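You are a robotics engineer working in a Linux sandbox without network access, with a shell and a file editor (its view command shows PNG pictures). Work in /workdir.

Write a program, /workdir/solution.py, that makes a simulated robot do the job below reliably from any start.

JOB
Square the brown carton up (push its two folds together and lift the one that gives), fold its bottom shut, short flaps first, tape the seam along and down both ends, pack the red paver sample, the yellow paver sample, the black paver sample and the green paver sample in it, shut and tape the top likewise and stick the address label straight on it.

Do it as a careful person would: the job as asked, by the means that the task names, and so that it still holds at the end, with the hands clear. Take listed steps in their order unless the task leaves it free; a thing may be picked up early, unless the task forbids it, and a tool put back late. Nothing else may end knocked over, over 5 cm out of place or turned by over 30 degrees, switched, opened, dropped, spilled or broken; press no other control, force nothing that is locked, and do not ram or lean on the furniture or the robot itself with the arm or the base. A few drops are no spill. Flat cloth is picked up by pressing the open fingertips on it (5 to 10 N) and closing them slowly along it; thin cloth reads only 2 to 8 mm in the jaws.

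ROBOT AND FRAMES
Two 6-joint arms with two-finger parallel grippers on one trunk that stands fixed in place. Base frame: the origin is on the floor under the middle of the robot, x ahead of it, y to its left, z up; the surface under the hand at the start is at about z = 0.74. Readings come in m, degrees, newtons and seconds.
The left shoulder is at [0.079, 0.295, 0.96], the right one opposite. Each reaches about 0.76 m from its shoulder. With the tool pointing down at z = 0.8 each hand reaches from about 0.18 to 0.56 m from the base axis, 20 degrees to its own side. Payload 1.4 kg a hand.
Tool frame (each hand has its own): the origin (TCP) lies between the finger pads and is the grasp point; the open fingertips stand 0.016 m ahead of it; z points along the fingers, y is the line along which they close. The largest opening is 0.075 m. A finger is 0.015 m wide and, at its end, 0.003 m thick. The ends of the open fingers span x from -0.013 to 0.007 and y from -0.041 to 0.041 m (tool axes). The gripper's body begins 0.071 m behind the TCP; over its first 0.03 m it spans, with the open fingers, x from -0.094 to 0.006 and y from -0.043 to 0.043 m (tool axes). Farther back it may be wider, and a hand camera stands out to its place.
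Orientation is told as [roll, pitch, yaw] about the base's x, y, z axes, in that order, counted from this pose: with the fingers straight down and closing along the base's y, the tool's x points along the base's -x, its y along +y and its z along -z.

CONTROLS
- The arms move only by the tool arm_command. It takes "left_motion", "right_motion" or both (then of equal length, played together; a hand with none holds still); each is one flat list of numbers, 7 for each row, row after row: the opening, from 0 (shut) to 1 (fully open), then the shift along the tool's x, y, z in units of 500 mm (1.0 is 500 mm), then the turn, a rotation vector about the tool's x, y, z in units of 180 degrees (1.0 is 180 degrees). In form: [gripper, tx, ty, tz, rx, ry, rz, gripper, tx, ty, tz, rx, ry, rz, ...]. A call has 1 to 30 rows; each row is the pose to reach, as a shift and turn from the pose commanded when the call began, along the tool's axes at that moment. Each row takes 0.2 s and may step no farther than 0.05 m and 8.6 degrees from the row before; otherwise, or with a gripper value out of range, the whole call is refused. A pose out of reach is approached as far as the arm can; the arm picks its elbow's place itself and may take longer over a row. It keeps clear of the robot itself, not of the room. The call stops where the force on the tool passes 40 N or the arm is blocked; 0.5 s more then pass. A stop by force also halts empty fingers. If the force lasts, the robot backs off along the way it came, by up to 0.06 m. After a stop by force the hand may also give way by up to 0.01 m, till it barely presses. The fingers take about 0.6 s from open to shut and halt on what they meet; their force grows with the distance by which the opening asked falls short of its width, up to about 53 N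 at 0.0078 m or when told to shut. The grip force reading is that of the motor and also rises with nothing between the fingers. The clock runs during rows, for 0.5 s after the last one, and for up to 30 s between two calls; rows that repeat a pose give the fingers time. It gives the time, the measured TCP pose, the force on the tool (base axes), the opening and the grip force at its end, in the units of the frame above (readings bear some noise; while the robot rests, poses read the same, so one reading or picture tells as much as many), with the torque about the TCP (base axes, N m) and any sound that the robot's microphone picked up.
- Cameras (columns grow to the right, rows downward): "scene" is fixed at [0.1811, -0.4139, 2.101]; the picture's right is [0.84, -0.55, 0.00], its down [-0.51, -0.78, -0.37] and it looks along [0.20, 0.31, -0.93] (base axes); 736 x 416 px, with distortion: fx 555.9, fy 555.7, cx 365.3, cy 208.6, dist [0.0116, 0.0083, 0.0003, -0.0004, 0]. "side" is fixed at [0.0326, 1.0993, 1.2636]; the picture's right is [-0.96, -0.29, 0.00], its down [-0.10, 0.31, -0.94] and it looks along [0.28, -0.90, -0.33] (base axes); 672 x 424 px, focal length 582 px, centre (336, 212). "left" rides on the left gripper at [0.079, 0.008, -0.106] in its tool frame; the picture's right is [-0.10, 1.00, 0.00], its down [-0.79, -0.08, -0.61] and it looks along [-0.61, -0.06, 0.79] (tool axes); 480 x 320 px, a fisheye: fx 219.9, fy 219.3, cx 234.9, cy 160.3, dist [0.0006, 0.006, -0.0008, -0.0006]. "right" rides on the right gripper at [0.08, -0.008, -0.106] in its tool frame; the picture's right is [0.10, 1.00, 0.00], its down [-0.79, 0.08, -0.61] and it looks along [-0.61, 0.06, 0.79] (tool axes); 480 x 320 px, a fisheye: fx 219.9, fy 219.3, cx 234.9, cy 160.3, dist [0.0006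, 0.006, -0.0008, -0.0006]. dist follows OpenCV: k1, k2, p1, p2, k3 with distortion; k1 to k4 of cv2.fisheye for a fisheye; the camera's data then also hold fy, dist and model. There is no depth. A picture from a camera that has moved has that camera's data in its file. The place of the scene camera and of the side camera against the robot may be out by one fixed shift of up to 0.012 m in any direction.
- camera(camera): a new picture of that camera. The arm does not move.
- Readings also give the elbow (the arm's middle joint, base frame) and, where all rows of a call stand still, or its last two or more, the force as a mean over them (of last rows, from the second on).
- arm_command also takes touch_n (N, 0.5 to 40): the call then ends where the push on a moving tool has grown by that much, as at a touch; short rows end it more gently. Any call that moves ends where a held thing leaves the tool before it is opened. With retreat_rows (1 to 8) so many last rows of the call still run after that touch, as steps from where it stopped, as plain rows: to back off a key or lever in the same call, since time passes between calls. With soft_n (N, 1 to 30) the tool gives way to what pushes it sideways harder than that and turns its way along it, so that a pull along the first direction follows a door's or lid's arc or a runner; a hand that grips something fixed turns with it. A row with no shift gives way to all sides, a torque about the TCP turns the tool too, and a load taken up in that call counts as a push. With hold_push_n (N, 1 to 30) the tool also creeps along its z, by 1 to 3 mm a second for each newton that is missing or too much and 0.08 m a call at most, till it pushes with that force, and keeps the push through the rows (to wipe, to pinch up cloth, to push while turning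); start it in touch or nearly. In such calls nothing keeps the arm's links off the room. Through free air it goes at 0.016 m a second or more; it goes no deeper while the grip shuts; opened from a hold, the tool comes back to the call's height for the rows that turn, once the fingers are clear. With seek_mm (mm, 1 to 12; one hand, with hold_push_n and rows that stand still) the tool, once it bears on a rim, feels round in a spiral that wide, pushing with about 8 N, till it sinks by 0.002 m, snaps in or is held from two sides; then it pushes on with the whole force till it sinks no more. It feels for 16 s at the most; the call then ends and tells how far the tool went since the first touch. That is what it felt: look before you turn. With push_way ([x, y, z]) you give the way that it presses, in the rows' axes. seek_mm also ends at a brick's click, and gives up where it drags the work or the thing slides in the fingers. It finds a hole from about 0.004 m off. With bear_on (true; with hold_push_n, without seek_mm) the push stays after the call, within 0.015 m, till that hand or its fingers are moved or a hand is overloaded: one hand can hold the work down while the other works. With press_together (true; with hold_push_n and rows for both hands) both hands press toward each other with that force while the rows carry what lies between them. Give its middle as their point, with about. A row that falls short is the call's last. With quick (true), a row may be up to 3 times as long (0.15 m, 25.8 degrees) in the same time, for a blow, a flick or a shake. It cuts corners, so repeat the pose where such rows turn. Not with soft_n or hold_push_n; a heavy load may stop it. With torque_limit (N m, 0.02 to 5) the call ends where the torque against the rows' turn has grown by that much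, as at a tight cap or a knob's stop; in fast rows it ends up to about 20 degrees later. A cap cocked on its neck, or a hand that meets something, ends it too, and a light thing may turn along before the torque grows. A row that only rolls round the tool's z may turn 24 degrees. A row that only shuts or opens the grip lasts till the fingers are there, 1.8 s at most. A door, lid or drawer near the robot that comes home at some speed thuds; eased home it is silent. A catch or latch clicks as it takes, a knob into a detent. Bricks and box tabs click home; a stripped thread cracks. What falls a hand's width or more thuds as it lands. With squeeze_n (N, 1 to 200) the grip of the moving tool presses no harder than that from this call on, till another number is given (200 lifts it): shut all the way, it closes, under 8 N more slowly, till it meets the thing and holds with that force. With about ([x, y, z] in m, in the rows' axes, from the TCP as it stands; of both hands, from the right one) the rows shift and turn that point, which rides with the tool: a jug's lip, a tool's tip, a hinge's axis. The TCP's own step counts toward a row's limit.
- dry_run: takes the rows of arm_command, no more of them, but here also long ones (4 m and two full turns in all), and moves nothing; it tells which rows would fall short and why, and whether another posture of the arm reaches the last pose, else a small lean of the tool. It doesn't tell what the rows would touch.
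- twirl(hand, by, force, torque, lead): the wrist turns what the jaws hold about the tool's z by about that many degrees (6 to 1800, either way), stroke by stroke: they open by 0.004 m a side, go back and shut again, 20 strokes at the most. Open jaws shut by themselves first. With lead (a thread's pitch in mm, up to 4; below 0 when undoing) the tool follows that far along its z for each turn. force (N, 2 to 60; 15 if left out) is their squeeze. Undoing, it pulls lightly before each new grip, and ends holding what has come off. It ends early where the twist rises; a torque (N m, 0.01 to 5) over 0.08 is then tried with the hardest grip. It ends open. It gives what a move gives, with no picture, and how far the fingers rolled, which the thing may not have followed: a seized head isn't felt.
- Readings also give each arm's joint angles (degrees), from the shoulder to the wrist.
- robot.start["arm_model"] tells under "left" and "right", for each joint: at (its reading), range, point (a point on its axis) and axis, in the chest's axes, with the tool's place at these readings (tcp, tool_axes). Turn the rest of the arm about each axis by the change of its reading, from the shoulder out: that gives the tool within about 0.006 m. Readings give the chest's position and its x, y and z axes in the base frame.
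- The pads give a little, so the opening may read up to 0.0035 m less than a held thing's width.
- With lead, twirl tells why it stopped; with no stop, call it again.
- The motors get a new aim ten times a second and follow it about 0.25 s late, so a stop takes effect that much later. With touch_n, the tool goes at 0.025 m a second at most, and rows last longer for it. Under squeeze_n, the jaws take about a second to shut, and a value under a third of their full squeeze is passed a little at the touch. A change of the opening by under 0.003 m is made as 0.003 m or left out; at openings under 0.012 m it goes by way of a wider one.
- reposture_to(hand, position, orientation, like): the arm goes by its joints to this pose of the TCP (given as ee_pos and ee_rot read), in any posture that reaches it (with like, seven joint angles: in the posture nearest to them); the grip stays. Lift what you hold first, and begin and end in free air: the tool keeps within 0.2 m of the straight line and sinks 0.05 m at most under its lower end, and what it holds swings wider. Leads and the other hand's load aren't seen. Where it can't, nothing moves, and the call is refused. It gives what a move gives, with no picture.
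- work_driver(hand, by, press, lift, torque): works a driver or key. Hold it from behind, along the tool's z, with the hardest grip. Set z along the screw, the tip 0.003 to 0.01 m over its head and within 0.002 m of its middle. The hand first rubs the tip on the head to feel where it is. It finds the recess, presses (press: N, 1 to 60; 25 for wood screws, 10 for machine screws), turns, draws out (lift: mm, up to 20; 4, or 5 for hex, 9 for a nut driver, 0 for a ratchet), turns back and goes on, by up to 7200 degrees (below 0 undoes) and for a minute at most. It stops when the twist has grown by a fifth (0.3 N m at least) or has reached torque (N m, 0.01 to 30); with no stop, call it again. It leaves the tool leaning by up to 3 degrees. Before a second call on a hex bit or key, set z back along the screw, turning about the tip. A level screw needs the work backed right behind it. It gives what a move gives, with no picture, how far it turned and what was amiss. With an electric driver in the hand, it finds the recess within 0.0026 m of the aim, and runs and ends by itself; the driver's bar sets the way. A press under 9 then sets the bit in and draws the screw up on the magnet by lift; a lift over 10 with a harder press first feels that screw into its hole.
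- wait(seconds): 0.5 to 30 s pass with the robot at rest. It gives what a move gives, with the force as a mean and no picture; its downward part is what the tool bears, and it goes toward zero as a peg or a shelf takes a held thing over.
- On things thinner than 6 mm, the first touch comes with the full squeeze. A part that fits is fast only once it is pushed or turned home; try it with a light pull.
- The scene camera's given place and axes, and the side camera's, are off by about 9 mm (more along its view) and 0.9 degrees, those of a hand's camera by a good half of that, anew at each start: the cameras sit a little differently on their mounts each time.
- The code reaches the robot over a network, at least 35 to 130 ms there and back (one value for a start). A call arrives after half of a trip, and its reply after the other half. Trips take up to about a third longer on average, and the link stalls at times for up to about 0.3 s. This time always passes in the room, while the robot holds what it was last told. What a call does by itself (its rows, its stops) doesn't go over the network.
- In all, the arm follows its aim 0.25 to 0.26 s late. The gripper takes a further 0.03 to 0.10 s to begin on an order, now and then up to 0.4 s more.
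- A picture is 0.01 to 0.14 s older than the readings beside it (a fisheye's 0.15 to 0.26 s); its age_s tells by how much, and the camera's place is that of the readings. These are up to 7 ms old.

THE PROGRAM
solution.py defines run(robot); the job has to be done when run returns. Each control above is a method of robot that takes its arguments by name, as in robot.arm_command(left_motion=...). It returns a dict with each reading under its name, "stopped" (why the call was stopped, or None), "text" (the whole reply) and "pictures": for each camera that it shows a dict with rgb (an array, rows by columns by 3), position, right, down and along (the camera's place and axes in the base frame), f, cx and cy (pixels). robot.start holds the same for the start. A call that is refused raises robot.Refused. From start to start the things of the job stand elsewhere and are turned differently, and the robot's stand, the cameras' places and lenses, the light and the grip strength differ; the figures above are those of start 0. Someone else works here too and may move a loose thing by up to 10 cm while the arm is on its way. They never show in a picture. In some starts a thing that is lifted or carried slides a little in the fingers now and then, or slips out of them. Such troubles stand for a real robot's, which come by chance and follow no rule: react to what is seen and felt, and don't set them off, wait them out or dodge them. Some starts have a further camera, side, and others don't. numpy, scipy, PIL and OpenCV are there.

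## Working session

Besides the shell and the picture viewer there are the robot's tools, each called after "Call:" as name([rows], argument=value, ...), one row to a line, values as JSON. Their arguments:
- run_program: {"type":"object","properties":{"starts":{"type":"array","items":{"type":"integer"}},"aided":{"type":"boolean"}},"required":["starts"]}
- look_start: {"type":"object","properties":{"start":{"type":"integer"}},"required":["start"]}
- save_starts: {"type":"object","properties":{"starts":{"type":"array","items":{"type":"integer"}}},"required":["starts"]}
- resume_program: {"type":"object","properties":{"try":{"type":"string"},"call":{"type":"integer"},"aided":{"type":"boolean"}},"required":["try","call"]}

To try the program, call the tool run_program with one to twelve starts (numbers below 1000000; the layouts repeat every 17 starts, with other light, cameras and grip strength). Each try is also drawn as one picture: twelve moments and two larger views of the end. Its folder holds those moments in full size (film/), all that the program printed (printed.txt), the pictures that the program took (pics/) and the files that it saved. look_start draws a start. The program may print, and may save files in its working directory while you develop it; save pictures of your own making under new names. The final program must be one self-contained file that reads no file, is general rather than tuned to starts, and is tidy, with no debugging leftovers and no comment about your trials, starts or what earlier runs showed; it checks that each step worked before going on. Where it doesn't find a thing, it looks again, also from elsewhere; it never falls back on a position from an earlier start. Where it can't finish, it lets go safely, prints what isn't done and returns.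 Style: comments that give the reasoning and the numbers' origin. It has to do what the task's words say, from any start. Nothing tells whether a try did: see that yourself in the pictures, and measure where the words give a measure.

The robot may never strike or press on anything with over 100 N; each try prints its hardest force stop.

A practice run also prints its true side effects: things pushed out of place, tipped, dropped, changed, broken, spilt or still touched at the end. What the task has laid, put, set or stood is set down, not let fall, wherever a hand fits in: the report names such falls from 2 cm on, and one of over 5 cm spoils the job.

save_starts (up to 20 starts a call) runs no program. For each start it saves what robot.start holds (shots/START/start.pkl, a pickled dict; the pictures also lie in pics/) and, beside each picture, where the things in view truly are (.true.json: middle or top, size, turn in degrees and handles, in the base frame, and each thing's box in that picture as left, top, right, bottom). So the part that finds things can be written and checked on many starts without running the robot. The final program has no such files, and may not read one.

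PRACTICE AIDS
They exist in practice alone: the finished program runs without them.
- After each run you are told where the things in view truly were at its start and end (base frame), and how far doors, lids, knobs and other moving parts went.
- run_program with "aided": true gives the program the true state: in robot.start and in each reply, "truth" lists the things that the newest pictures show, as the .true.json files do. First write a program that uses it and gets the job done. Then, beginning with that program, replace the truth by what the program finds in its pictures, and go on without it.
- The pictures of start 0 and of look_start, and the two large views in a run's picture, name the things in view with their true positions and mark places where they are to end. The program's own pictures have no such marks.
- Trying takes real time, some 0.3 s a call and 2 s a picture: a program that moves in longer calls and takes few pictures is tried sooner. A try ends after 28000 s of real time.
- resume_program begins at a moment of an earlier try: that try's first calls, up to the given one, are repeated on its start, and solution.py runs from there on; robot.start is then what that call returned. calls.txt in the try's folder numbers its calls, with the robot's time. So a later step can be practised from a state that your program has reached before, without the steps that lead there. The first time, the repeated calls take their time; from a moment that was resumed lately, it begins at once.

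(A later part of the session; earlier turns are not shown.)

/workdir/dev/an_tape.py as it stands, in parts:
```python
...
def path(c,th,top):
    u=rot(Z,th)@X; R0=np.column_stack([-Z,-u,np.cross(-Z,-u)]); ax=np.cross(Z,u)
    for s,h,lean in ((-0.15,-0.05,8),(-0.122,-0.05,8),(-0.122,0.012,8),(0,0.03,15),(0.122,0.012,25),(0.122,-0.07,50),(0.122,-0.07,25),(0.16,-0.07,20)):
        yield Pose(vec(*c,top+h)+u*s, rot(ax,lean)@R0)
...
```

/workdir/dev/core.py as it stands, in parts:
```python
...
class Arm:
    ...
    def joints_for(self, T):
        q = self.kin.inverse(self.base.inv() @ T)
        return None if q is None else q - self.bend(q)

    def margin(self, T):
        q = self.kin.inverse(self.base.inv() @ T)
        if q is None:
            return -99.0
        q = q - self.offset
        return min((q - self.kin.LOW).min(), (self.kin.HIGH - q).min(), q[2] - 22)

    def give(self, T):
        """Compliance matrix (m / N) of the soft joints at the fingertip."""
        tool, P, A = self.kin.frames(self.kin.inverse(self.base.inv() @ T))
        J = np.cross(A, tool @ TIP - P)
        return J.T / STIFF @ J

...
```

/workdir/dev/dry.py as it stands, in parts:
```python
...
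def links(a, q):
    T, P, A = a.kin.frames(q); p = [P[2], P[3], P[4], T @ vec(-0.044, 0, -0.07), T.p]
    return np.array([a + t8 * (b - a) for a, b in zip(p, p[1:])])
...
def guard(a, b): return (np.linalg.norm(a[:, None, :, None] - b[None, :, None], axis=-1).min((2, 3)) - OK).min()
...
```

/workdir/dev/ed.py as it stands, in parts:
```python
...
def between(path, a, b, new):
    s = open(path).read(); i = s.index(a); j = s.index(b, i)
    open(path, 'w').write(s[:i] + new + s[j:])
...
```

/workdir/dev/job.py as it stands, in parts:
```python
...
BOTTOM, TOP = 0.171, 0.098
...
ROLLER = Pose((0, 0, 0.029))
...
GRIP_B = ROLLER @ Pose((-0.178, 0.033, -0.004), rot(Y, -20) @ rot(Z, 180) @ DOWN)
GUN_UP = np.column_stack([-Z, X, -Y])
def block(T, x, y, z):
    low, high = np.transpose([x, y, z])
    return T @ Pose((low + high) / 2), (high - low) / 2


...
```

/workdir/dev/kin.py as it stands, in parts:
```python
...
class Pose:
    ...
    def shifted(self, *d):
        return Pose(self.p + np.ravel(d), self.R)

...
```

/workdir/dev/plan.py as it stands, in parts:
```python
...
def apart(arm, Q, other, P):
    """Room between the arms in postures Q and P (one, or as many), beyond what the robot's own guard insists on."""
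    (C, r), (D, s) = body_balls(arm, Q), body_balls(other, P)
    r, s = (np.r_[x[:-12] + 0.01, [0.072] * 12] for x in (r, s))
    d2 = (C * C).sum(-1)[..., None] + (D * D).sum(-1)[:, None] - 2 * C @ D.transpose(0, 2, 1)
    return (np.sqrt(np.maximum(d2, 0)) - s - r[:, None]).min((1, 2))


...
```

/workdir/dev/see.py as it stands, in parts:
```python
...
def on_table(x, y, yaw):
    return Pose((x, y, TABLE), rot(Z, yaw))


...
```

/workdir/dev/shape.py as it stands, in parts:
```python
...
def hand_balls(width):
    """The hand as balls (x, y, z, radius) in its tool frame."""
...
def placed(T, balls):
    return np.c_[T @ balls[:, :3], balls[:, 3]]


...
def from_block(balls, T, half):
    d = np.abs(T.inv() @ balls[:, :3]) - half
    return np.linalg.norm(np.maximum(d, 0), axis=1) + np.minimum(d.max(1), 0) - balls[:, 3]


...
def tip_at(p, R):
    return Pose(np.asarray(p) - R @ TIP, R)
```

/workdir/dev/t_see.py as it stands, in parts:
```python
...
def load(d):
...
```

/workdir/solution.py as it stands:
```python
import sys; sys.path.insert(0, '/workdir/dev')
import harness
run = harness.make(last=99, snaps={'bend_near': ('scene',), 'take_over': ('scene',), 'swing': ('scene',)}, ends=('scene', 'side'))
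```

```bash
cd /workdir/dev; cat see.py; cat cam.py
```

```text
from flaps import *
from collections import namedtuple
from scipy.optimize import minimize

# Lowest and highest log_colour of each kind of surface, counted from the table's green.
COLOURS = {'card': ((-1.6, -0.24, 0.28), (0.5, 0.02, 1.4)), 'red': ((-1.3, -0.9, 0.34), (0.4, -0.24, 1.6)),
           'yellow': ((-0.8, 0.02, 0.5), (0.7, 0.4, 1.6)), 'green': ((-0.9, 0.07, -0.15), (0.4, 0.4, 0.3)),
           'black': ((-1.7, -0.3, -0.07), (-0.24, -0.09, 0.2)), 'white': ((0.35, -0.3, -0.25), (2, 0, 0.25)),
           'table': ((-0.75, -0.22, -0.13), (0.35, 0.07, 0.25))}
BLEND = vec(0.12, 0.05, 0.1)


def likeness(picture, kind):
    low, high = (np.float32(v) for v in COLOURS[kind])
    inside = (np.minimum(picture.colour - low, high - picture.colour) / np.float32(BLEND)).min(-1)
    return np.clip(inside + 0.5, 0, 1)


def evidence(picture, kind):
    """+1 where a pixel speaks for a thing of that kind, -1 where against it, 0 where an arm is in the way."""
    own = likeness(picture, kind)
    against = np.minimum(likeness(picture, 'table'), 1 - own) if kind == 'card' else 1 - own
    return (own - against) * picture.free


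def table_green(pictures):
    grid, found = Grid(0.004), []
    for p in pictures:
        C = blur(log_colour(p.sample(p.rgb, grid.points(TABLE))), 1.0)
        C = C[table_mask(C) & (np.linalg.norm(grid.xy - p.pose.p[:2], axis=-1) < 1.6 * (p.pose.p[2] - TABLE))]
        found.append(C[C[:, 1] >= np.median(C[:, 1])] if len(C) else C)
    return np.median(np.concatenate(found), 0)


def prepare(picture, green, balls):
    """Colours counted from the table's, and the pixels that the arms (balls) leave free."""
    C = log_colour(picture.rgb) - np.float32(green)
    S = blur(C, 2.0)
    table = (np.abs(S[..., 1]) < 0.04) & (np.abs(S[..., 2]) < 0.07)
    if picture.fisheye and table.mean() > 0.03:     # the hand cameras set their exposure anew for each picture
        C[..., 0] -= np.percentile(S[..., 0][table], 55)
    near = np.linalg.norm(balls[:, None, :3] - balls[:, :3], axis=-1) < 0.05
    balls = ((balls[:, None] + balls) / 2)[np.triu(near)]
    local = picture.pose.inv() @ balls[:, :3]
    dist = np.linalg.norm(local, axis=1)
    free = np.ones(C.shape[:2], np.uint8)
    for (u, v), r, d, z in zip(picture.lens(local), balls[:, 3], dist, local[:, 2]):
        if z > 0.25 * d and d > r + 0.03:
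            cv2.circle(free, (int(u), int(v)), int(picture.f[0] * (r + 0.004 + 0.006 * d) / d * 1.1), 0, -1)
    if picture.fisheye:
        v, u = np.indices(free.shape)
        free[np.hypot(u - picture.c[0], v - picture.c[1]) > 1.03 * picture.f[0]] = 0
    picture.colour, picture.free = C, free.astype(np.float32)
    return picture


def on_table(x, y, yaw):
    return Pose((x, y, TABLE), rot(Z, yaw))


def yaw_of(T):
    return np.degrees(np.arctan2(T.R[1, 0], T.R[0, 0]))


def brick(x, y, z):
    return np.array([(a, b, c) for a in x for b in y for c in z])


def drum(x, y, r, z):
    return np.array([(x + r * np.cos(a), y + r * np.sin(a), c) for a in np.arange(16) * np.pi / 8 for c in z])


# Things as lists of convex parts, standing on z = 0.
PAVER = [brick((-0.0375, 0.0375), (-0.0225, 0.0225), (0, 0.035))]
LABEL = [brick((-0.057, 0.057), (-0.038, 0.038), (0.075,))]
GUN = [drum(-0.105, 0.06, 0.037, (0.055,)), brick((-0.295, -0.164), (0.022, 0.044), (0.013, 0.045))]
FLAT = [brick((-0.11, 0.26), (-0.124, 0.124), (0, 0.007))]


def lying(corner):
    """The opened carton on its front wall; corner is the angle at its left fold."""
    a = np.radians(np.clip(corner, 2, 110))
    top = 0.153 * vec(np.cos(a), 0, np.sin(a))
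    floor = brick((-LONG, LONG), (-0.124, 0.124), (0,))
    return [np.r_[floor, floor + top]]


def standing(H, flaps, corner=90):
    """Four walls up to H, and those flaps that stand or lean at a given angle."""
    skew = np.array([[1, 0, 0], [np.cos(np.radians(corner)), np.sin(np.radians(corner)), 0], [0, 0, 1]])
    parts = []
    for side, turn in SIDES.items():
        out, across = ((LONG, WIDE) if turn % 180 == 0 else (WIDE, LONG))
        R = rot(Z, turn)
        parts.append(brick((out - 0.0015, out + 0.0015), (-across, across), (0, H)) @ R.T)
        if side in flaps:
            parts.append(hinge(side, flaps[side], H) @ (brick((-0.0015, 0.0015), (0.003 - across, across - 0.003), (0, FLAP)) @ R.T))
    if not flaps:
        parts = [np.concatenate(parts)]
    return [p @ skew for p in parts]


class Window:
    """A picture's evidence as a plain pinhole camera at its place sees it, aimed at a ball of the room."""

    def __init__(self, picture, kind, centre, radius, step):
        z = centre - picture.pose.p
        d = np.linalg.norm(z)
        x = unit(np.cross(picture.pose.R[:, 1], z))
        self.pose, self.f = Pose(picture.pose.p, np.column_stack([x, np.cross(z / d, x), z / d])), d / step
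        self.half = int(self.f * min(radius / np.sqrt(max(d * d - radius * radius, 1e-6)), 1.5))
        v, u = np.indices((2 * self.half + 1,) * 2) - self.half
        self.image = picture.sample(evidence(picture, kind), self.pose @ np.stack([u, v, 0 * u + self.f], -1))

    def cover(self, parts):
        mask = np.zeros(self.image.shape, np.uint8)
        for part in parts:
            P = (part - self.pose.p) @ self.pose.R
            uv = (P[:, :2] / np.maximum(P[:, 2:], 0.01) * self.f + self.half) * 16
            cv2.fillConvexPoly(mask, cv2.convexHull(uv.astype(np.int32)), 1, shift=4)
        return mask > 0


Fit = namedtuple('Fit', 'pose values share area')


def fit(pictures, kind, shape, guess, extra=(), reach=0.03):
    """Pose on the table at which shape(*extra) best covers the pixels of its kind; extra holds (guess, spread) in degrees.
    Also gives the extra values and the share of the thing's visible pixels that have its colour."""
    parts = shape(*(e[0] for e in extra))
    points = np.concatenate(parts)
    centre = (points.min(0) + points.max(0)) / 2
    size = np.linalg.norm(points - centre, axis=1).max()
    step = 0.0005 + size / 200
    windows = [Window(p, kind, guess @ centre, size + reach, step) for p in pictures]
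    scale = vec(0.01, 0.01, np.degrees(0.01 / size), *(e[1] for e in extra))

    def place(z):
        x = z * scale
        return guess @ Pose().turned(Z, x[2], centre).shifted(x[0], x[1], 0), x[3:] + [e[0] for e in extra]

    def covered(z):
        T, values = place(z)
        placed_parts = [T @ p for p in (shape(*values) if extra else parts)]
        return np.concatenate([w.image[w.cover(placed_parts)] for w in windows])

    # What the pictures leave open stays near the guess: a step of one scale costs as much as a strip 1 mm wide along the thing.
    cost = lambda z: (np.hypot(z, 0.3).sum() * size * 0.001 / step ** 2) - covered(z).sum()
    z = np.zeros(len(scale))
    for wide in (reach / 0.02, 0.5):
        z = minimize(cost, z, method='Nelder-Mead', options=dict(initial_simplex=np.r_[[z], z + wide * np.eye(len(z))], xatol=0.03, fatol=1e9)).x
    w = covered(z)
    return Fit(*place(z), w[w > 0].sum() / max(np.abs(w).sum(), 0.2 * len(w) / len(windows), 1), w.sum() * step ** 2)


def search(pictures, kind, parts, turns, allowed, skip=()):
    """Best place for a thing, by the outline of its top, among the places that allowed(xy) passes; skip lists blocks that it cannot be in."""
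    grid = Grid(0.004, (0.12, 0.85))
    P = grid.points(TABLE + max(p[:, 2].max() for p in parts))
    total, count = 0, 0.3
    for p in pictures:
        steep = np.float32(np.linalg.norm(P[..., :2] - p.pose.p[:2], axis=-1) < 1.2 * (p.pose.p[2] - P[0, 0, 2]))
        total, count = total + p.sample(evidence(p, kind), P) * steep, count + p.sample(p.free, P) * steep
    seen = np.float32(total / count)
    for T, half in skip:
        seen[(np.abs((P - T.p) @ T.R)[..., :2] < half[:2]).all(-1)] = -0.3
    n = int(max(np.linalg.norm(p[:, :2], axis=1).max() for p in parts) / grid.step) + 5
    best, barred = [], ~allowed(grid.xy)
    for yaw in turns:
        inside = np.zeros((2 * n + 1,) * 2, np.uint8)
        for p in parts:
            cv2.fillConvexPoly(inside, cv2.convexHull(np.int32(np.round((p @ rot(Z, yaw).T)[:, 1::-1] / grid.step)) + n), 1)
        ring = np.float32(dilate(inside, 4) & ~dilate(inside, 1))
        score = cv2.filter2D(seen, -1, inside / np.float32(inside.sum()) - 0.6 * ring / ring.sum(), borderType=cv2.BORDER_CONSTANT) - 9 * barred
        best.append((score.max(), *grid.xy[np.unravel_index(score.argmax(), score.shape)], yaw))
    return on_table(*max(best)[1:])


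def table_limits(scene):
    """x of the table's near edge (the first row of the map that is largely green) and of the white board behind the work."""
    grid = Grid(0.004, (0.12, 0.9), (-0.45, 0.3))
    P, x = grid.points(TABLE), grid.xy[:, 0, 0]
    green = scene.sample(np.float32(blur(scene.colour, 1.0)[..., 1] > -0.08), P).mean(1)
    white = scene.sample(likeness(scene, 'white') * scene.free, P)[:, grid.xy[0, :, 1] < -0.03].mean(1)
    edge = x[np.argmax(green > 0.25)]
    return edge, np.r_[x[(white > 0.15) & (x > edge + 0.35)], edge + 0.5].min()
import cv2
from kin import *

TABLE = 0.74


class Picture:
    """A picture with its lens and its pose (x right, y down, z along the view)."""

    def __init__(self, d):
        self.rgb = np.asarray(d['rgb'])
        self.f = vec(d['f'], d.get('fy', d['f']))
        self.c = vec(d['cx'], d['cy'])
        self.fisheye = d.get('model') == 'fisheye'
        self.dist = np.asarray(d.get('dist', np.zeros(5)), float)
        axes = Rot.from_matrix(np.column_stack([d['right'], d['down'], d['along']])).as_matrix()
        self.pose = Pose(d['position'], axes)
        self.size = self.rgb.shape[1::-1]

    def lens(self, P):
        """Pixels of points given in the camera's own frame."""
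        x, y, z = P[..., 0], P[..., 1], P[..., 2]
        k = self.dist
        if self.fisheye:
            r = np.hypot(x, y) + 1e-12
            a = np.arctan2(r, z)
            a2 = a * a
            s = a * (1 + a2 * (k[0] + a2 * (k[1] + a2 * (k[2] + a2 * k[3])))) / r
            u, v = x * s, y * s
        else:
            z = np.maximum(z, 1e-3)
            x, y = x / z, y / z
            r2 = np.minimum(x * x + y * y, 1.5)
            s = 1 + r2 * (k[0] + r2 * (k[1] + r2 * k[4]))
            u = x * s + 2 * k[2] * x * y + k[3] * (r2 + 2 * x * x)
            v = y * s + k[2] * (r2 + 2 * y * y) + 2 * k[3] * x * y
        return np.stack([u, v], -1) * self.f + self.c

    def project(self, P, pose=None):
        pose = pose or self.pose
        return self.lens((np.asarray(P, float) - pose.p) @ pose.R)

    def local_rays(self, uv):
        uv = np.asarray(uv, float)
        want = (uv - self.c) / self.f
        n = want.copy()
        for _ in range(5):
            if self.fisheye:
                a = np.linalg.norm(n, axis=-1, keepdims=True) + 1e-12
                d = np.concatenate([n * np.sin(a) / a, np.cos(a)], -1)
            else:
                d = np.concatenate([n, np.ones_like(n[..., :1])], -1)
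            n = n + want - (self.lens(d) - self.c) / self.f
        return d / np.linalg.norm(d, axis=-1, keepdims=True)

    def on_level(self, uv, z, pose=None):
        pose = pose or self.pose
        d = self.local_rays(uv) @ pose.R.T
        return pose.p + d * ((z - pose.p[2]) / d[..., 2])[..., None]

    def sample(self, image, P, pose=None):
        uv = self.project(P, pose).astype(np.float32)
        return cv2.remap(image, uv[..., 0], uv[..., 1], cv2.INTER_LINEAR)


class Grid:
    """A map of the table: rows run along base x, columns along base y."""

    def __init__(self, step=0.002, x=(0.15, 0.90), y=(-0.80, 0.55)):
        self.step, self.origin = step, vec(x[0], y[0])
        self.xy = np.stack(np.meshgrid(np.arange(*x, step), np.arange(*y, step), indexing='ij'), -1)

    def points(self, z):
        return np.concatenate([self.xy, np.full(self.xy.shape[:2] + (1,), z)], -1)

    def world(self, rc, z):
        xy = self.origin + np.asarray(rc, float) * self.step
        return np.concatenate([xy, np.full(xy.shape[:-1] + (1,), z)], -1)

    def cell(self, P):
        return (np.asarray(P)[..., :2] - self.origin) / self.step
```

```bash
cd /workdir; python dev/show.py 081_start70 "STEP 6" 45 | cut -c1-260; cat dev/d_steady2.py
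```

```text
/workdir/runs/081_start70
[209|371] === STEP 6 tape the bottom
[211|379] take:278 l e[-9 5 -5] F[-1 1 18] w49.6 r e[-3 -1 3] F[-9 1 0] w52.2
[213|379] SEE gun True (0.538 -0.547 40) err[-8, 1]), 0, 'tilt', 0) share 0.97
[214|380] take:282 l e[-9 5 -5] F[-2 1 18] w49.6 r e[0 0 3] F[-8 1 0] w52.2
[215|382] take:283 l e[-9 5 -5] F[-2 2 19] w49.6 r e[-2 1 3] F[-2 0 0] w52.2
[216|383] take:283 l e[-9 5 -5] F[-2 1 18] w49.6 r e[1 0 0] F[-3 1 -1] w52.2
[217|385] take:285 l e[-9 5 -5] F[-3 1 18] w49.6 r e[3 0 2] F[-3 0 1] w52.2
[218|386] take:287 l e[-9 5 -5] F[-2 0 18] w49.6 r e[0 0 2] F[0 0 1] w52.2
[219|388] take:287 l e[-9 5 -5] F[-2 1 18] w49.6 r e[3 0 2] F[2 0 1] w52.2
[220|389] take:288 l e[-9 5 -5] F[-1 1 18] w49.6 r e[3 1 2] F[2 0 1] w21.8
[221|391] take:293 l e[-9 5 -5] F[-3 1 18] w49.6 r e[-2 0 -6] F[3 0 -4] w21.8
[222|399] lay_strip:846 l e[-9 5 -5] F[-2 1 17] w49.6 r e[0 0 -4] F[3 2 -3] w21.8
[224|399] FIT see_box:169 guess (.398 -.129 -56) got (.396 -.127 -56) [1. 9.] share .97 true None ([.335, -.172, .864], -54.0, 90)
[225|401] lay_strip:848 l e[-9 5 -5] F[-2 1 18] w49.6 r e[1 1 -5] F[1 1 -6] w21.8
[226|402] lay_strip:849 l e[-9 5 -5] F[-2 1 18] w49.6 r e[1 0 -5] F[2 2 -4] w21.8
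[227|404] lay_strip:849 l e[-9 5 -5] F[-2 1 18] w49.6 r e[1 0 -4] F[1 0 -5] w21.8
[228|406] ODD arm_command ['heard: rip']
[228|406] lay_strip:850 l e[-9 5 -5] F[-2 1 18] w49.6 r e[-2 0 -6] F[5 0 -5] w21.8 rip
[229|408] lay_strip:851 l e[-9 5 -5] F[-2 2 18] w49.6 r e[1 -1 -8] F[0 -1 -5] w21.8
[230|410] lay_strip:852 l e[-9 5 -5] F[0 1 17] w49.6 r e[1 -1 -7] F[1 0 -5] w21.8
[231|411] lay_strip:852 l e[-9 5 -5] F[-2 1 18] w49.6 r e[1 0 -6] F[3 1 -3] w21.8
[232|417] ODD arm_command ['heard: rip, rip']
[232|417] lay_strip:853 l e[-9 4 -6] F[-2 1 19] w49.6 r e[2 -1 -5] F[-1 -1 0] w21.8 rip, rip
[233|420] lay_strip:857 l e[-1 0 -3] F[1 1 1] w49.6 r e[1 -1 -4] F[1 -1 -1] w21.8
[234|426] lay_strip:867 l e[-1 1 -5] F[-2 -1 10] r e[1 -1 -4] F[0 -1 0] w21.8
[235|432] ODD arm_command ['heard: rip, rip, rip']
[235|432] lay_strip:870 l e[-1 1 -5] F[2 1 10] r e[3 -1 -5] F[2 0 1] w21.8 rip, rip, rip
[236|435] lay_strip:871 l e[-1 1 -5] F[1 1 11] r e[-1 0 0] F[1 -1 -4] w21.8
[237|438] ODD arm_command ['heard: rip']
[237|438] lay_strip:872 l e[2 3 -4] F[2 2 10] r e[16 -6 -5] F[-4 -1 -3] w21.8 rip
[238|440] lay_strip:873 l e[-1 2 -5] F[0 1 11] r e[3 -2 3] F[0 -2 -3] w21.8
[239|443] lay_strip:875 l e[-1 -2 -5] F[0 1 -1]
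[240|448] lay_strip:876 l e[2 -2 0] F[-1 1 2]
[241|452] ODD arm_command ['heard: snap']
[241|452] lay_strip:878 r e[-3 1 -5] F[0 0 -5] w21.8 snap
[243|463] put:310 r e[-1 -3 4] F[-9 0 -4] w21.8
[244|464] put:311 r e[0 -2 2] F[-3 0 -3] w21.8
[245|466] put:311 r e[1 -2 2] F[-5 0 -4] w21.8
[246|468] put:312 r e[4 -1 5] F[0 -1 -2] w21.8
[247|470] put:313 r e[4 0 7] F[1 -1 1] w52.9
[248|472] put:314 r e[-2 2 -6] F[7 -2 0] w52.9
[250|472] SEE gun True (0.539 -0.547 40) err[-7, 0]), 0, 'tilt', 0) share 0.96 |  rbf90 fbf90
[253|473] checkpoint 07 call 253 real 503
[253|473] === STEP 7 turn the carton upright
[255|473] FIT see_box:169 guess (.396 -.127 -56) got (.420 -.192 -62) [. 9.] share .99 true None ([.354, -.225, .864], -61.0, 90)
import sys, pickle; sys.path.insert(0, '/workdir/dev')
from dry import *
j = pickle.load(open('/workdir/runs/078_start70/ck_crash.pkl', 'rb'))[1]
L, R = j.rig.arms; H = BOTTOM
grip = ROLLER.inv() @ GRIP_B
L.opening = 0
def gun(B, x, z, lean): return B @ Pose((x, 0, H + z), rot(Y, -lean) @ GUN_UP) @ grip
way = [(0.02, 0.013, 15), (-0.04, 0.013, 27), (-0.1, 0.013, 36), (-0.134, 0.016, 40), (-0.134, -0.016, 45), (-0.135, -0.04, 46)]
B = j.box; print(B, R.opening, len(R.carried))
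T = B @ tip_at((-0.09, 0.063, H + 0.005), aim(-45, 22, -85)); q = L.joints_for(T)
for w in way:
    p = R.joints_for(gun(B, *w)); print(w, 'apart %.3f guard %.3f' % (apart(L, q, R, p)[0], guard(links(L, q), links(R, p))), int(R.margin(gun(B, *w))))
print(L.margin(T), q)
boxes = [on_table(x, y, yaw) for x, y, yaw in ((0.424, -0.105, -65), (0.40, -0.15, -52), (0.425, -0.125, -60), (0.44, -0.09, -60), (0.39, -0.17, -50), (0.44, -0.15, -65), (0.40, -0.1, -50))]
for B in boxes:
    PR = [R.joints_for(gun(B, *w)) for w in way]; LR = [links(R, p) for p in PR]
    GB = np.concatenate([np.r_[placed(gun(B, *w), hand_balls(0.022)), placed(gun(B, *w) @ grip.inv(), GUN_BALLS)] for w in way])
    res = []
    for x in (-0.09, -0.05, -0.01):
      for az in (-25, -35, -45, -55, -65):
        for dip in (12, 17, 22, 30):
          for roll in (-90, -60, -30, 90):
            T = B @ tip_at((x, 0.063, H + 0.005), aim(az, dip, roll)); q = L.joints_for(T)
            if q is None: continue
            m = min(L.margin(T), L.margin(T.shifted(0, 0, 0.03)))
            if m < 3: continue
            g = min(guard(links(L, q), r) for r in LR); hb = placed(T, hand_balls(0))
            top = from_block(hb[hb[:, 3] > 0.009], *block(B, (-LONG, LONG), (-WIDE, WIDE), (0, H))).min()
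            res.append((min(g * 1000, 3 * (m - 3), 2000 * between(hb, GB), top * 4000), (x, az, dip, roll), int(g * 1000), int(m), int(1000 * between(hb, GB)), int(top * 1000), int(1000 * apart(L, q, R, np.array(PR)).min())))
    print('box', B.p[:2], round(yaw_of(B)), 'Rmargin', min(int(R.margin(gun(B, *w))) for w in way))
    for r in sorted(res, key=lambda r: -r[0])[:3]: print('   ', int(r[0]), *r[1:])
```

```bash
cd /workdir/dev; cat dry.py dryall.sh; cat fake.py | head -50; cat ed.py
```

```text
"""Offline run of the whole job on the known layouts with a perfect robot and perfect sight."""
import sys, pickle, time, traceback; sys.path.insert(0, '/workdir/dev')
import job, dbg
from job import *
from fake import Fake
LAY = pickle.load(open('/workdir/dev/layouts.pkl', 'rb'))
GUESS = {9: (0.24, 0.72), 13: (0.24, 0.72), 14: (0.31, 0.78), 15: (0.21, 0.68), 16: (0.25, 0.72)}
class Pic:
    free = np.ones((2, 2), np.float32); colour = np.zeros((2, 2, 3), np.float32)
    def sample(self, im, P): return np.zeros(P.shape[:-1])
class Bot(Fake):
    def reply(self, **kw):
        r = super().reply(**kw)
        for s in self.T:
            if self.w[s] < 1e-6 and getattr(self, 'job', None):
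                f = sys._getframe(1); name = None
                while f:
                    if f.f_code.co_name == 'take' and f.f_locals['arm'].side == s: name = f.f_locals['name']
                    f = f.f_back
                a = getattr(self.job.rig, s); name = name or (a in self.job.held and self.job.held[a][0])
                if name: r[s + '_grip_width'] = 0.022 if name == 'gun' else 0.045
        return r
    def sync(self): pass
    def arm_command(self, **kw):
        self.rig = None; r = super().arm_command(**kw); r['heard'] = 'rip snap'; return r
def nocarry(a, Q, fixed):
    C, r = body_balls(a, Q); n = len(hand_balls(0))
    g = np.where((r < 0.01) | ((np.arange(len(r)) >= n) & (r < 0.04)), 1, C[..., 2] - TABLE + 0.01 - r).min()
    return min(g, *(min(from_block(np.c_[c, r], T, h).min() for c in C) for T, h in fixed))
t8 = np.linspace(0, 1, 8)[:, None]
def links(a, q):
    T, P, A = a.kin.frames(q); p = [P[2], P[3], P[4], T @ vec(-0.044, 0, -0.07), T.p]
    return np.array([a + t8 * (b - a) for a, b in zip(p, p[1:])])
OK = np.array([[148, 142, 140, 133], [142, 138, 131, 131], [140, 131, 115, 92], [133, 131, 92, 45]]) / 1000
def guard(a, b): return (np.linalg.norm(a[:, None, :, None] - b[None, :, None], axis=-1).min((2, 3)) - OK).min()
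def watch(j, bot):
    rig, move = j.rig, j.rig.move; bot.seen = []
    def spy(paths, **kw):
        r = move(paths, **kw)
        f = sys._getframe(1)
        while f and (not f.f_code.co_filename.endswith('job.py') or f.f_code.co_name in ('travel', 'park', 'release', 'lay')): f = f.f_back
        if f and hasattr(j, 'wall'):
            fixed = j.blocks('box', 'carton', 'gun', *PAVERS, *['label'] * (f.f_code.co_name == 'label')) + [PLATFORM]
            n = max(map(len, paths.values())); idx = sorted({*range(0, n, 2), n - 1})
            Q = {a: np.array([a.joints_for(paths[a][min(i, len(paths[a]) - 1)] if a in paths else a.goal) for i in idx]) for a in rig.arms}
            B = [body_balls(a, Q[a]) for a in rig.arms]
            gap = min(between(*[np.c_[C[i], r] for C, r in B]) for i in range(len(idx)))
            if len(paths) == 2 or 1: gap = min(gap, 0.012 + min(guard(*[links(a, Q[a][i]) for a in rig.arms]) for i in range(len(idx))))
            bot.seen.append((f'{f.f_code.co_name}:{f.f_lineno}', {a.side: int(a.kin.room(Q[a]).min()) for a in paths}, gap, bot.t, min(nocarry(a, Q[a], fixed) for a in paths)))
        for a in rig.arms: a.q = a.joints_for(a.goal)
        return r
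    rig.move = spy
class Dry(Job):
    def look(self, *a): return [Pic()]
    def find(self, name, *a):
        return True
    def see_tube(self, F, corner, *a): return F, corner
    def see_box(self, flaps, *a, corner=None): return corner or 0
    def survey(self):
        T, lim = LAY[self.lay]; self.edge, self.wall = lim or GUESS[self.lay]; p = list(PAVERS)
        self.at['gun'] = on_table(0.53, -0.57, 10).along(0.1415, -0.051, 0)
        for t in T:
            x, y = t['centre'][:2]
            if t['name'] == 'paver sample': self.at[p.pop(0)] = on_table(x, y, t['yaw'] + 90)
            if t['name'] == 'address label': self.at['label'] = on_table(x, y, t['yaw'] + 90)
            if t['name'] == 'brown carton': self.at['carton'] = on_table(x, y, t['yaw'])
            if t['name'] == 'red tape gun': self.at['gun'] = on_table(x, y, t['yaw']).along(0.1415, -0.051, 0)
        self.rig.park()
job.fit = lambda pictures, kind, shape, guess, extra=(), **k: Fit(guess, [e[0] for e in extra], 1, 1)
def dry(lay, verbose=True):
    bot = Bot(pickle.load(open('/workdir/shots/9/start.pkl', 'rb'))); j = Dry(bot); j.lay = lay; bot.job, bot.rig = j, j.rig; t0 = time.time(); err = ''; watch(j, bot)
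    try:
        for name, step in j.steps(): step()
    except Failed as e: err = 'FAILED %s %s: %s' % (name, [f'{f.name}:{f.lineno}' for f in traceback.extract_tb(e.__traceback__) if f.filename.endswith('job.py')], e)
    except Exception: err = traceback.format_exc()[-700:]
    f = lambda T: '(%.2f %.2f %.0f)' % (*T.p[:2], yaw_of(T))
    bad = {}
    for n, m, gap, t, g in bot.seen:
        for k, v, lim in [(s[0], v, 10) for s, v in m.items()] + [('gap', int(gap * 1000), 20), ('fix', int(g * 1000), 10)]:
            if v < lim: bad[n + k] = min(v, bad.get(n + k, 99))
    print(lay, f(j.spot), f(j.flat_spot), hasattr(j, 'gun_spot') and f(j.gun_spot), 't', round(bot.t), 'cpu', round(time.time() - t0), 'puts', sum(l[0].startswith('put') for l in bot.seen) // 4, 'nudges', sum(l[0].startswith('nudge') for l in bot.seen), 'slides', sum(l[0].startswith('slide') for l in bot.seen), ' '.join(f'{k}={v}' for k, v in bad.items()), err, flush=True)
    return bot, j
if __name__ == '__main__':
    for lay in map(int, sys.argv[1:]): dry(lay)
cd /workdir/dev; export OMP_NUM_THREADS=1 OPENBLAS_NUM_THREADS=1; echo ${@:-0 1 2 3 4 5 6 7 8 9 10 11 12 13 14 15 16} | tr ' ' '\n' | xargs -P2 -n1 python dry.py 2>&1 | sort -n
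"""A robot that follows its commands perfectly: catches crashes, bad margins and arm-to-arm clashes before a real run."""
import sys, os, pickle, importlib.util; sys.path.insert(0, '/workdir/dev')
from plan import *
import dbg
class Fake:
    class Refused(Exception): pass
    def __init__(self, start=None):
        self.start = start or {}; self.t = 0; self.T = {}; self.w = {'left': 0.075, 'right': 0.075}; self.rig = None; self.log = []
        self.kin = {s: Kinematics(s) for s in ('left', 'right')}
        self.pic = pickle.load(open('/workdir/shots/9/start.pkl', 'rb'))['pictures']
        if start:
            for s in self.kin: self.T[s] = Pose(start[s + '_ee_pos'], rpy_to_R(start[s + '_ee_rot']))
    def reply(self, **kw):
        r = dict(stopped=None, text='', time_s=self.t, truth=[], **kw)
        for s, T in self.T.items():
            q = self.kin[s].inverse(T); q = np.zeros(6) if q is None else q
            r.update({s + '_ee_pos': T.p, s + '_ee_rot': R_to_rpy(T.R), s + '_joint angles': np.insert(q, 2, 0), s + '_ft_force': [0, 0, 0], s + '_ft_torque': [0, 0, 0], s + '_grip_width': max(self.w[s], 0.0026), s + '_grasp_force': 0})
        return r
    def sync(self):
        obj = dbg.S.get('obj'); self.rig = obj if hasattr(obj, 'arms') else getattr(obj, 'rig', self.rig)
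        if not self.T: self.T = {a.side: a.cmd for a in self.rig.arms}
    def arm_command(self, **kw):
        self.sync(); rows = {}
        for s in self.kin:
            if s + '_motion' in kw:
                m = np.reshape(kw[s + '_motion'], (-1, 7)); rows[s] = [self.T[s] @ Pose(r[1:4] * 0.5, from_rotvec(r[4:] * np.pi)) for r in m]
                self.w[s] = m[-1, 0] * 0.075
        n = len(m); mg = {s: int(min(self.kin[s].margin(T) for T in p)) for s, p in rows.items()}; gap = 1
        for i in range(n):
            for s in rows: self.T[s] = rows[s][i]
            if self.rig and i % 2 == 0:
                b = [body_balls(a, self.kin[a.side].inverse(self.T[a.side])) for a in self.rig.arms if self.kin[a.side].inverse(self.T[a.side]) is not None]
                if len(b) == 2: gap = min(gap, between(*[np.c_[C[0], r] for C, r in b]))
        self.t += 0.2 * n + 0.6
        f = sys._getframe(1)
        while f and os.path.basename(f.f_code.co_filename) in ('core.py', 'plan.py', 'dbg.py', 'fake.py'): f = f.f_back
        self.log.append((f'{f.f_code.co_name}:{f.f_lineno}', mg, round(float(gap), 3), round(self.t)))
        return self.reply()
    def camera(self, camera): self.sync(); return self.reply(pictures={camera: self.pic.get(camera, self.pic['scene'])})
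    def wait(self, seconds): self.t += seconds; return self.reply()
    def reposture_to(self, hand, position, orientation, like=None): self.T[hand] = Pose(position, rpy_to_R(orientation)); return self.reply()
if __name__ == '__main__':
    os.makedirs('/tmp/fake', exist_ok=True); os.chdir('/tmp/fake'); os.system('rm -f /tmp/fake/*')
    spec = importlib.util.spec_from_file_location('sol', '/workdir/solution.py'); m = importlib.util.module_from_spec(spec); spec.loader.exec_module(m)
    f = Fake(); m.run(f)
    print([l for l in f.log if min(l[1].values()) < 12 or l[2] < 0.03], 'calls', len(f.log), 't', round(f.t))
    print(os.popen('grep -A14 Traceback log.txt').read())
def sub(path, old, new, cnt=1):
    s = open(path).read()
    assert s.count(old) >= 1, (path, old[:70])
    open(path, 'w').write(s.replace(old, new) if cnt == 0 else s.replace(old, new, cnt))
def between(path, a, b, new):
    s = open(path).read(); i = s.index(a); j = s.index(b, i)
    open(path, 'w').write(s[:i] + new + s[j:])
J, SEE, C, FL, PL, SH = ('/workdir/dev/%s.py' % n for n in ('job', 'see', 'core', 'flaps', 'plan', 'shape'))
```

```bash
cd /workdir/dev; cat > d_steady3.py <<'EOF'
import sys, pickle; sys.path.insert(0, '/workdir/dev')
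from dry import *
j = pickle.load(open('/workdir/runs/078_start70/ck_crash.pkl', 'rb'))[1]
L, R = j.rig.arms
grip = ROLLER.inv() @ GRIP_B
L.opening = 0
way = [(0.02, 0.013, 15), (-0.04, 0.013, 27), (-0.1, 0.013, 36), (-0.134, 0.016, 40), (-0.134, -0.016, 45), (-0.135, -0.04, 46)]
for H, boxes in ((BOTTOM, ((0.40, -0.13, -55), (0.425, -0.125, -58), (0.39, -0.16, -52))), (TOP, ((0.41, -0.115, -55), (0.42, -0.13, -62)))):
  def gun(B, x, z, lean): return B @ Pose((x, 0, H + z), rot(Y, -lean) @ GUN_UP) @ grip
  for b in boxes:
    B = on_table(*b)
    PR = [R.joints_for(gun(B, *w)) for w in way]; LR = [links(R, p) for p in PR]
    GB = np.concatenate([np.r_[placed(gun(B, *w), hand_balls(0.022)), placed(gun(B, *w) @ grip.inv(), GUN_BALLS)] for w in way])
    print('box', H, b, 'Rmargin', min(int(R.margin(gun(B, *w))) for w in way))
    for x, y in ((-0.09, 0.063), (-0.07, 0.063), (-0.05, 0.063), (-0.03, 0.063), (-0.09, 0.045), (-0.09, -0.045), (-0.07, -0.06)):
      res = []
      for az in (-15, -25, -35, -45, -55, -65, 0, 15, 30):
        for dip in (12, 20, 30, 40):
          for roll in (-85, -60, 90):
            T = B @ tip_at((x, y, H + 0.005), aim(az, dip, roll)); q = L.joints_for(T)
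            if q is None: continue
            m = min(L.margin(T), L.margin(T.shifted(0, 0, 0.03)))
            if m < 3: continue
            g = min(guard(links(L, q), r) for r in LR); hb = placed(T, hand_balls(0))
            top = from_block(hb[hb[:, 3] > 0.009], *block(B, (-LONG, LONG), (-WIDE, WIDE), (0, H))).min()
            res.append((min(g * 1000, 3 * (m - 3), 2000 * between(hb, GB), top * 4000), (az, dip, roll), int(g * 1000), int(m), int(1000 * between(hb, GB)), int(top * 1000), int(1000 * apart(L, q, R, np.array(PR)).min())))
      print('   ', x, y, *[(int(r[0]), *r[1:]) for r in sorted(res, key=lambda r: -r[0])[:2]])
EOF
python d_steady3.py
```

```text
box 0.171 (0.4, -0.13, -55) Rmargin 34
    -0.09 0.063 (10, (-55, 12, -85), 10, 11, 34, 42, 11) (8, (-55, 12, -60), 8, 11, 33, 43, 11)
    -0.07 0.063 (3, (-55, 12, -85), 3, 11, 41, 38, 6) (2, (-55, 12, -60), 2, 12, 40, 40, 5)
    -0.05 0.063 (-2, (-45, 12, -85), -2, 18, 34, 30, 4) (-3, (-55, 12, -85), -3, 12, 34, 38, 1)
    -0.03 0.063 (-8, (-45, 12, -85), -8, 19, 34, 30, 0) (-8, (-55, 12, -85), -8, 12, 34, 38, -1)
    -0.09 0.045 (0, (-55, 12, -85), 0, 12, 16, 26, -4) (-1, (-55, 12, -60), -1, 12, 16, 27, -5)
    -0.09 -0.045 (-49, (-15, 12, 90), -49, 16, -16, 40, -47) (-55, (0, 12, 90), -55, 18, -4, 37, -52)
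    -0.07 -0.06 (-65, (-15, 12, 90), -65, 19, -18, 20, -61) (-66, (-25, 12, 90), -66, 20, -20, 16, -55)
box 0.171 (0.425, -0.125, -58) Rmargin 35
    -0.09 0.063 (-2, (-45, 12, -85), -2, 13, 34, 40, -5) (-3, (-45, 12, -60), -3, 13, 33, 41, -7)
    -0.07 0.063 (-11, (-45, 12, -60), -11, 14, 40, 34, -14) (-11, (-45, 12, -85), -11, 14, 40, 31, -12)
    -0.05 0.063 (-19, (-45, 12, -60), -19, 15, 34, 34, -19) (-19, (-45, 12, -85), -19, 15, 34, 30, -18)
    -0.03 0.063 (-26, (-45, 12, -85), -26, 15, 34, 30, -24) (-27, (-45, 20, -85), -27, 22, 33, 33, -28)
    -0.09 0.045 (-14, (-45, 12, -60), -14, 14, 15, 27, -14) (-14, (-45, 12, -85), -14, 14, 16, 27, -12)
    -0.09 -0.045 (-49, (-15, 12, 90), -49, 18, -16, 40, -49) (-54, (0, 12, 90), -54, 18, -4, 37, -41)
    -0.07 -0.06 (-64, (-15, 12, 90), -64, 20, -18, 20, -58) (-65, (15, 12, -85), -65, 21, -31, 21, -57)
box 0.171 (0.39, -0.16, -52) Rmargin 34
    -0.09 0.063 (30, (-55, 12, -85), 30, 14, 34, 42, 12) (27, (-55, 12, -60), 27, 15, 33, 43, 11)
    -0.07 0.063 (24, (-55, 12, -85), 24, 15, 41, 38, 17) (22, (-55, 12, -60), 22, 15, 40, 40, 17)
    -0.05 0.063 (19, (-55, 12, -85), 19, 16, 34, 38, 10) (16, (-55, 12, -60), 16, 16, 34, 40, 10)
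    -0.03 0.063 (15, (-55, 12, -85), 15, 16, 34, 38, 10) (12, (-55, 12, -60), 12, 17, 33, 40, 10)
    -0.09 0.045 (17, (-55, 12, -85), 17, 16, 16, 26, -4) (17, (-65, 12, -85), 17, 11, 17, 27, -4)
    -0.09 -0.045 (-44, (-65, 12, -60), -44, 17, -9, -10, -31) (-45, (-15, 12, 90), -45, 20, -16, 40, -37)
    -0.07 -0.06 (-55, (-65, 12, -60), -55, 18, -21, -11, -45) (-59, (-25, 12, 90), -59, 22, -20, 16, -43)
box 0.098 (0.41, -0.115, -55) Rmargin 35
    -0.09 0.063 (10, (-55, 12, -60), 10, 11, 33, 43, 4) (9, (-55, 12, -85), 9, 11, 34, 42, 2)
    -0.07 0.063 (2, (-55, 12, -60), 2, 11, 40, 40, -2) (2, (-45, 20, -85), 2, 22, 40, 33, 7)
    -0.05 0.063 (-4, (-45, 20, -85), -4, 23, 34, 33, 2) (-5, (-45, 30, -85), -5, 32, 32, 37, -4)
    -0.03 0.063 (-11, (-45, 20, -85), -11, 24, 33, 33, -6) (-11, (-45, 12, -85), -11, 17, 34, 30, -6)
    -0.09 0.045 (0, (-55, 12, -85), 0, 11, 16, 26, -4) (0, (-55, 12, -60), 0, 11, 16, 27, -4)
    -0.09 -0.045 (-56, (-65, 30, -85), -56, 29, -21, 17, -48) (-56, (-65, 20, -85), -56, 19, -12, 0, -44)
    -0.07 -0.06 (-68, (-65, 20, -85), -68, 20, -28, -3, -55) (-70, (-65, 20, -60), -70, 20, -21, 2, -57)
box 0.098 (0.42, -0.13, -62) Rmargin 32
    -0.09 0.063 (-8, (-45, 12, -85), -8, 12, 34, 40, -12) (-8, (-45, 12, -60), -8, 12, 33, 41, -13)
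    -0.07 0.063 (-17, (-45, 12, -85), -17, 12, 40, 31, -20) (-18, (-45, 12, -60), -18, 12, 40, 34, -20)
    -0.05 0.063 (-25, (-45, 12, -85), -25, 13, 34, 30, -30) (-27, (-35, 12, -85), -27, 20, 22, 21, -26)
    -0.03 0.063 (-34, (-45, 12, -85), -34, 13, 34, 30, -38) (-34, (-45, 12, -60), -34, 14, 33, 34, -37)
    -0.09 0.045 (-17, (-45, 12, -85), -17, 12, 16, 27, -19) (-18, (-45, 20, -85), -18, 20, 16, 29, -19)
    -0.09 -0.045 (-71, (-55, 30, -60), -71, 30, -35, 23, -78) (-71, (-55, 30, -85), -71, 30, -25, 17, -72)
    -0.07 -0.06 (-83, (-55, 40, -85), -83, 40, -30, 31, -88) (-83, (-55, 30, -85), -83, 30, -27, 15, -82)
```

```bash
cd /workdir/dev; cat > d_steady4.py <<'EOF'
import sys, pickle; sys.path.insert(0, '/workdir/dev')
from dry import *
j = pickle.load(open('/workdir/runs/078_start70/ck_crash.pkl', 'rb'))[1]
L, R = j.rig.arms
grip = ROLLER.inv() @ GRIP_B
L.opening = 0
for lean in (46, 40):
 way = [(-0.1, 0.013, 33), (-0.134, 0.016, 36), (-0.134, -0.016, lean), (-0.135, -0.04, lean)]
 for H, boxes in ((BOTTOM, ((0.40, -0.13, -55), (0.425, -0.125, -58))), (TOP, ((0.41, -0.115, -55),))):
  def gun(B, x, z, lean): return B @ Pose((x, 0, H + z), rot(Y, -lean) @ GUN_UP) @ grip
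  for b in boxes:
    B = on_table(*b)
    PR = [R.joints_for(gun(B, *w)) for w in way]; LR = [links(R, p) for p in PR]
    GB = np.concatenate([np.r_[placed(gun(B, *w), hand_balls(0.022)), placed(gun(B, *w) @ grip.inv(), GUN_BALLS)] for w in way])
    print('lean', lean, 'box', H, b, 'Rmargin', min(int(R.margin(gun(B, *w))) for w in way))
    for dip in (20, 30, 40, 50):
      res = []
      for az in (-35, -45, -55, -65, -75):
          for roll in (-85, -45, 0):
            T = B @ tip_at((-0.085, 0.063, H + 0.005), aim(az, dip, roll)); q = L.joints_for(T)
            if q is None: continue
            m = min(L.margin(T), L.margin(T.shifted(0, 0, 0.03)))
            if m < 3: continue
            g = min(guard(links(L, q), r) for r in LR); hb = placed(T, hand_balls(0))
            res.append((min(g * 1000, 3 * (m - 3), 2000 * between(hb, GB)), (az, dip, roll), int(g * 1000), int(m), int(1000 * between(hb, GB)), int(1000 * apart(L, q, R, np.array(PR)).min()), 'give %.1f' % (1000 * np.linalg.norm(L.give(T)[2]))))
      print('   ', *[(int(r[0]), *r[1:]) for r in sorted(res, key=lambda r: -r[0])[:2]])
EOF
python d_steady4.py
```

```text
lean 46 box 0.171 (0.4, -0.13, -55) Rmargin 34
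    (10, (-55, 20, -85), 10, 19, 35, 5, 'give 5.9') (9, (-45, 20, -85), 9, 23, 34, 10, 'give 5.5')
    (4, (-45, 30, -85), 4, 32, 34, 6, 'give 5.7') (2, (-55, 30, -85), 2, 28, 34, 0, 'give 5.7')
    (-3, (-45, 40, -85), -3, 40, 26, 0, 'give 5.5') (-6, (-55, 40, -85), -6, 22, 34, -7, 'give 5.3')
    (-13, (-45, 50, -85), -13, 30, 14, -10, 'give 5.1') (-14, (-35, 50, -85), -14, 42, -6, -27, 'give 5.5')
lean 46 box 0.171 (0.425, -0.125, -58) Rmargin 35
    (-4, (-45, 20, -85), -4, 21, 34, -13, 'give 6.0') (-7, (-45, 20, -45), -7, 21, 34, -14, 'give 5.8')
    (-8, (-45, 30, -85), -8, 30, 34, -19, 'give 5.9') (-9, (-35, 30, -85), -9, 34, 15, -17, 'give 5.9')
    (-17, (-35, 40, -85), -17, 44, 4, -23, 'give 5.8') (-18, (-45, 40, -85), -18, 27, 26, -28, 'give 5.6')
    (-26, (-35, 50, -85), -26, 32, -6, -30, 'give 5.5') (-30, (-45, 50, -85), -30, 17, 14, -39, 'give 5.2')
lean 46 box 0.098 (0.41, -0.115, -55) Rmargin 35
    (10, (-55, 20, -85), 10, 19, 35, 0, 'give 5.9') (9, (-45, 20, -85), 9, 22, 34, 13, 'give 5.4')
    (5, (-45, 30, -85), 5, 31, 34, 13, 'give 5.5') (5, (-55, 30, -85), 5, 29, 34, -2, 'give 5.6')
    (1, (-45, 40, -85), 1, 41, 26, 4, 'give 5.4') (0, (-55, 40, -85), 0, 33, 34, -4, 'give 5.3')
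    (-3, (-45, 50, -85), -3, 42, 14, -7, 'give 5.1') (-6, (-55, 50, -85), -6, 28, 34, -11, 'give 4.9')
lean 40 box 0.171 (0.4, -0.13, -55) Rmargin 38
    (11, (-45, 20, -85), 11, 23, 34, 13, 'give 5.5') (10, (-55, 20, -85), 10, 19, 35, 13, 'give 5.9')
    (4, (-45, 30, -85), 4, 32, 34, 12, 'give 5.7') (2, (-55, 30, -85), 2, 28, 34, 11, 'give 5.7')
    (-3, (-45, 40, -85), -3, 40, 30, 4, 'give 5.5') (-6, (-55, 40, -85), -6, 22, 34, 1, 'give 5.3')
    (-13, (-45, 50, -85), -13, 30, 17, -6, 'give 5.1') (-14, (-35, 50, -85), -14, 42, -2, -23, 'give 5.5')
lean 40 box 0.171 (0.425, -0.125, -58) Rmargin 40
    (0, (-45, 20, -85), 0, 21, 34, 1, 'give 6.0') (-5, (-35, 20, -85), -5, 26, 34, 1, 'give 5.7')
    (-8, (-45, 30, -85), -8, 30, 34, -5, 'give 5.9') (-9, (-35, 30, -85), -9, 34, 23, -6, 'give 5.9')
    (-17, (-35, 40, -85), -17, 44, 9, -16, 'give 5.8') (-18, (-45, 40, -85), -18, 27, 30, -15, 'give 5.6')
    (-26, (-35, 50, -85), -26, 32, -2, -27, 'give 5.5') (-30, (-45, 50, -85), -30, 17, 17, -27, 'give 5.2')
lean 40 box 0.098 (0.41, -0.115, -55) Rmargin 39
    (10, (-55, 20, -85), 10, 19, 35, 12, 'give 5.9') (9, (-45, 20, -85), 9, 22, 34, 13, 'give 5.4')
    (5, (-45, 30, -85), 5, 31, 34, 13, 'give 5.5') (5, (-55, 30, -85), 5, 29, 34, 10, 'give 5.6')
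    (1, (-45, 40, -85), 1, 41, 30, 4, 'give 5.4') (0, (-55, 40, -85), 0, 33, 34, 0, 'give 5.3')
    (-3, (-45, 50, -85), -3, 42, 17, -7, 'give 5.1') (-6, (-55, 50, -85), -6, 28, 34, -11, 'give 4.9')
```

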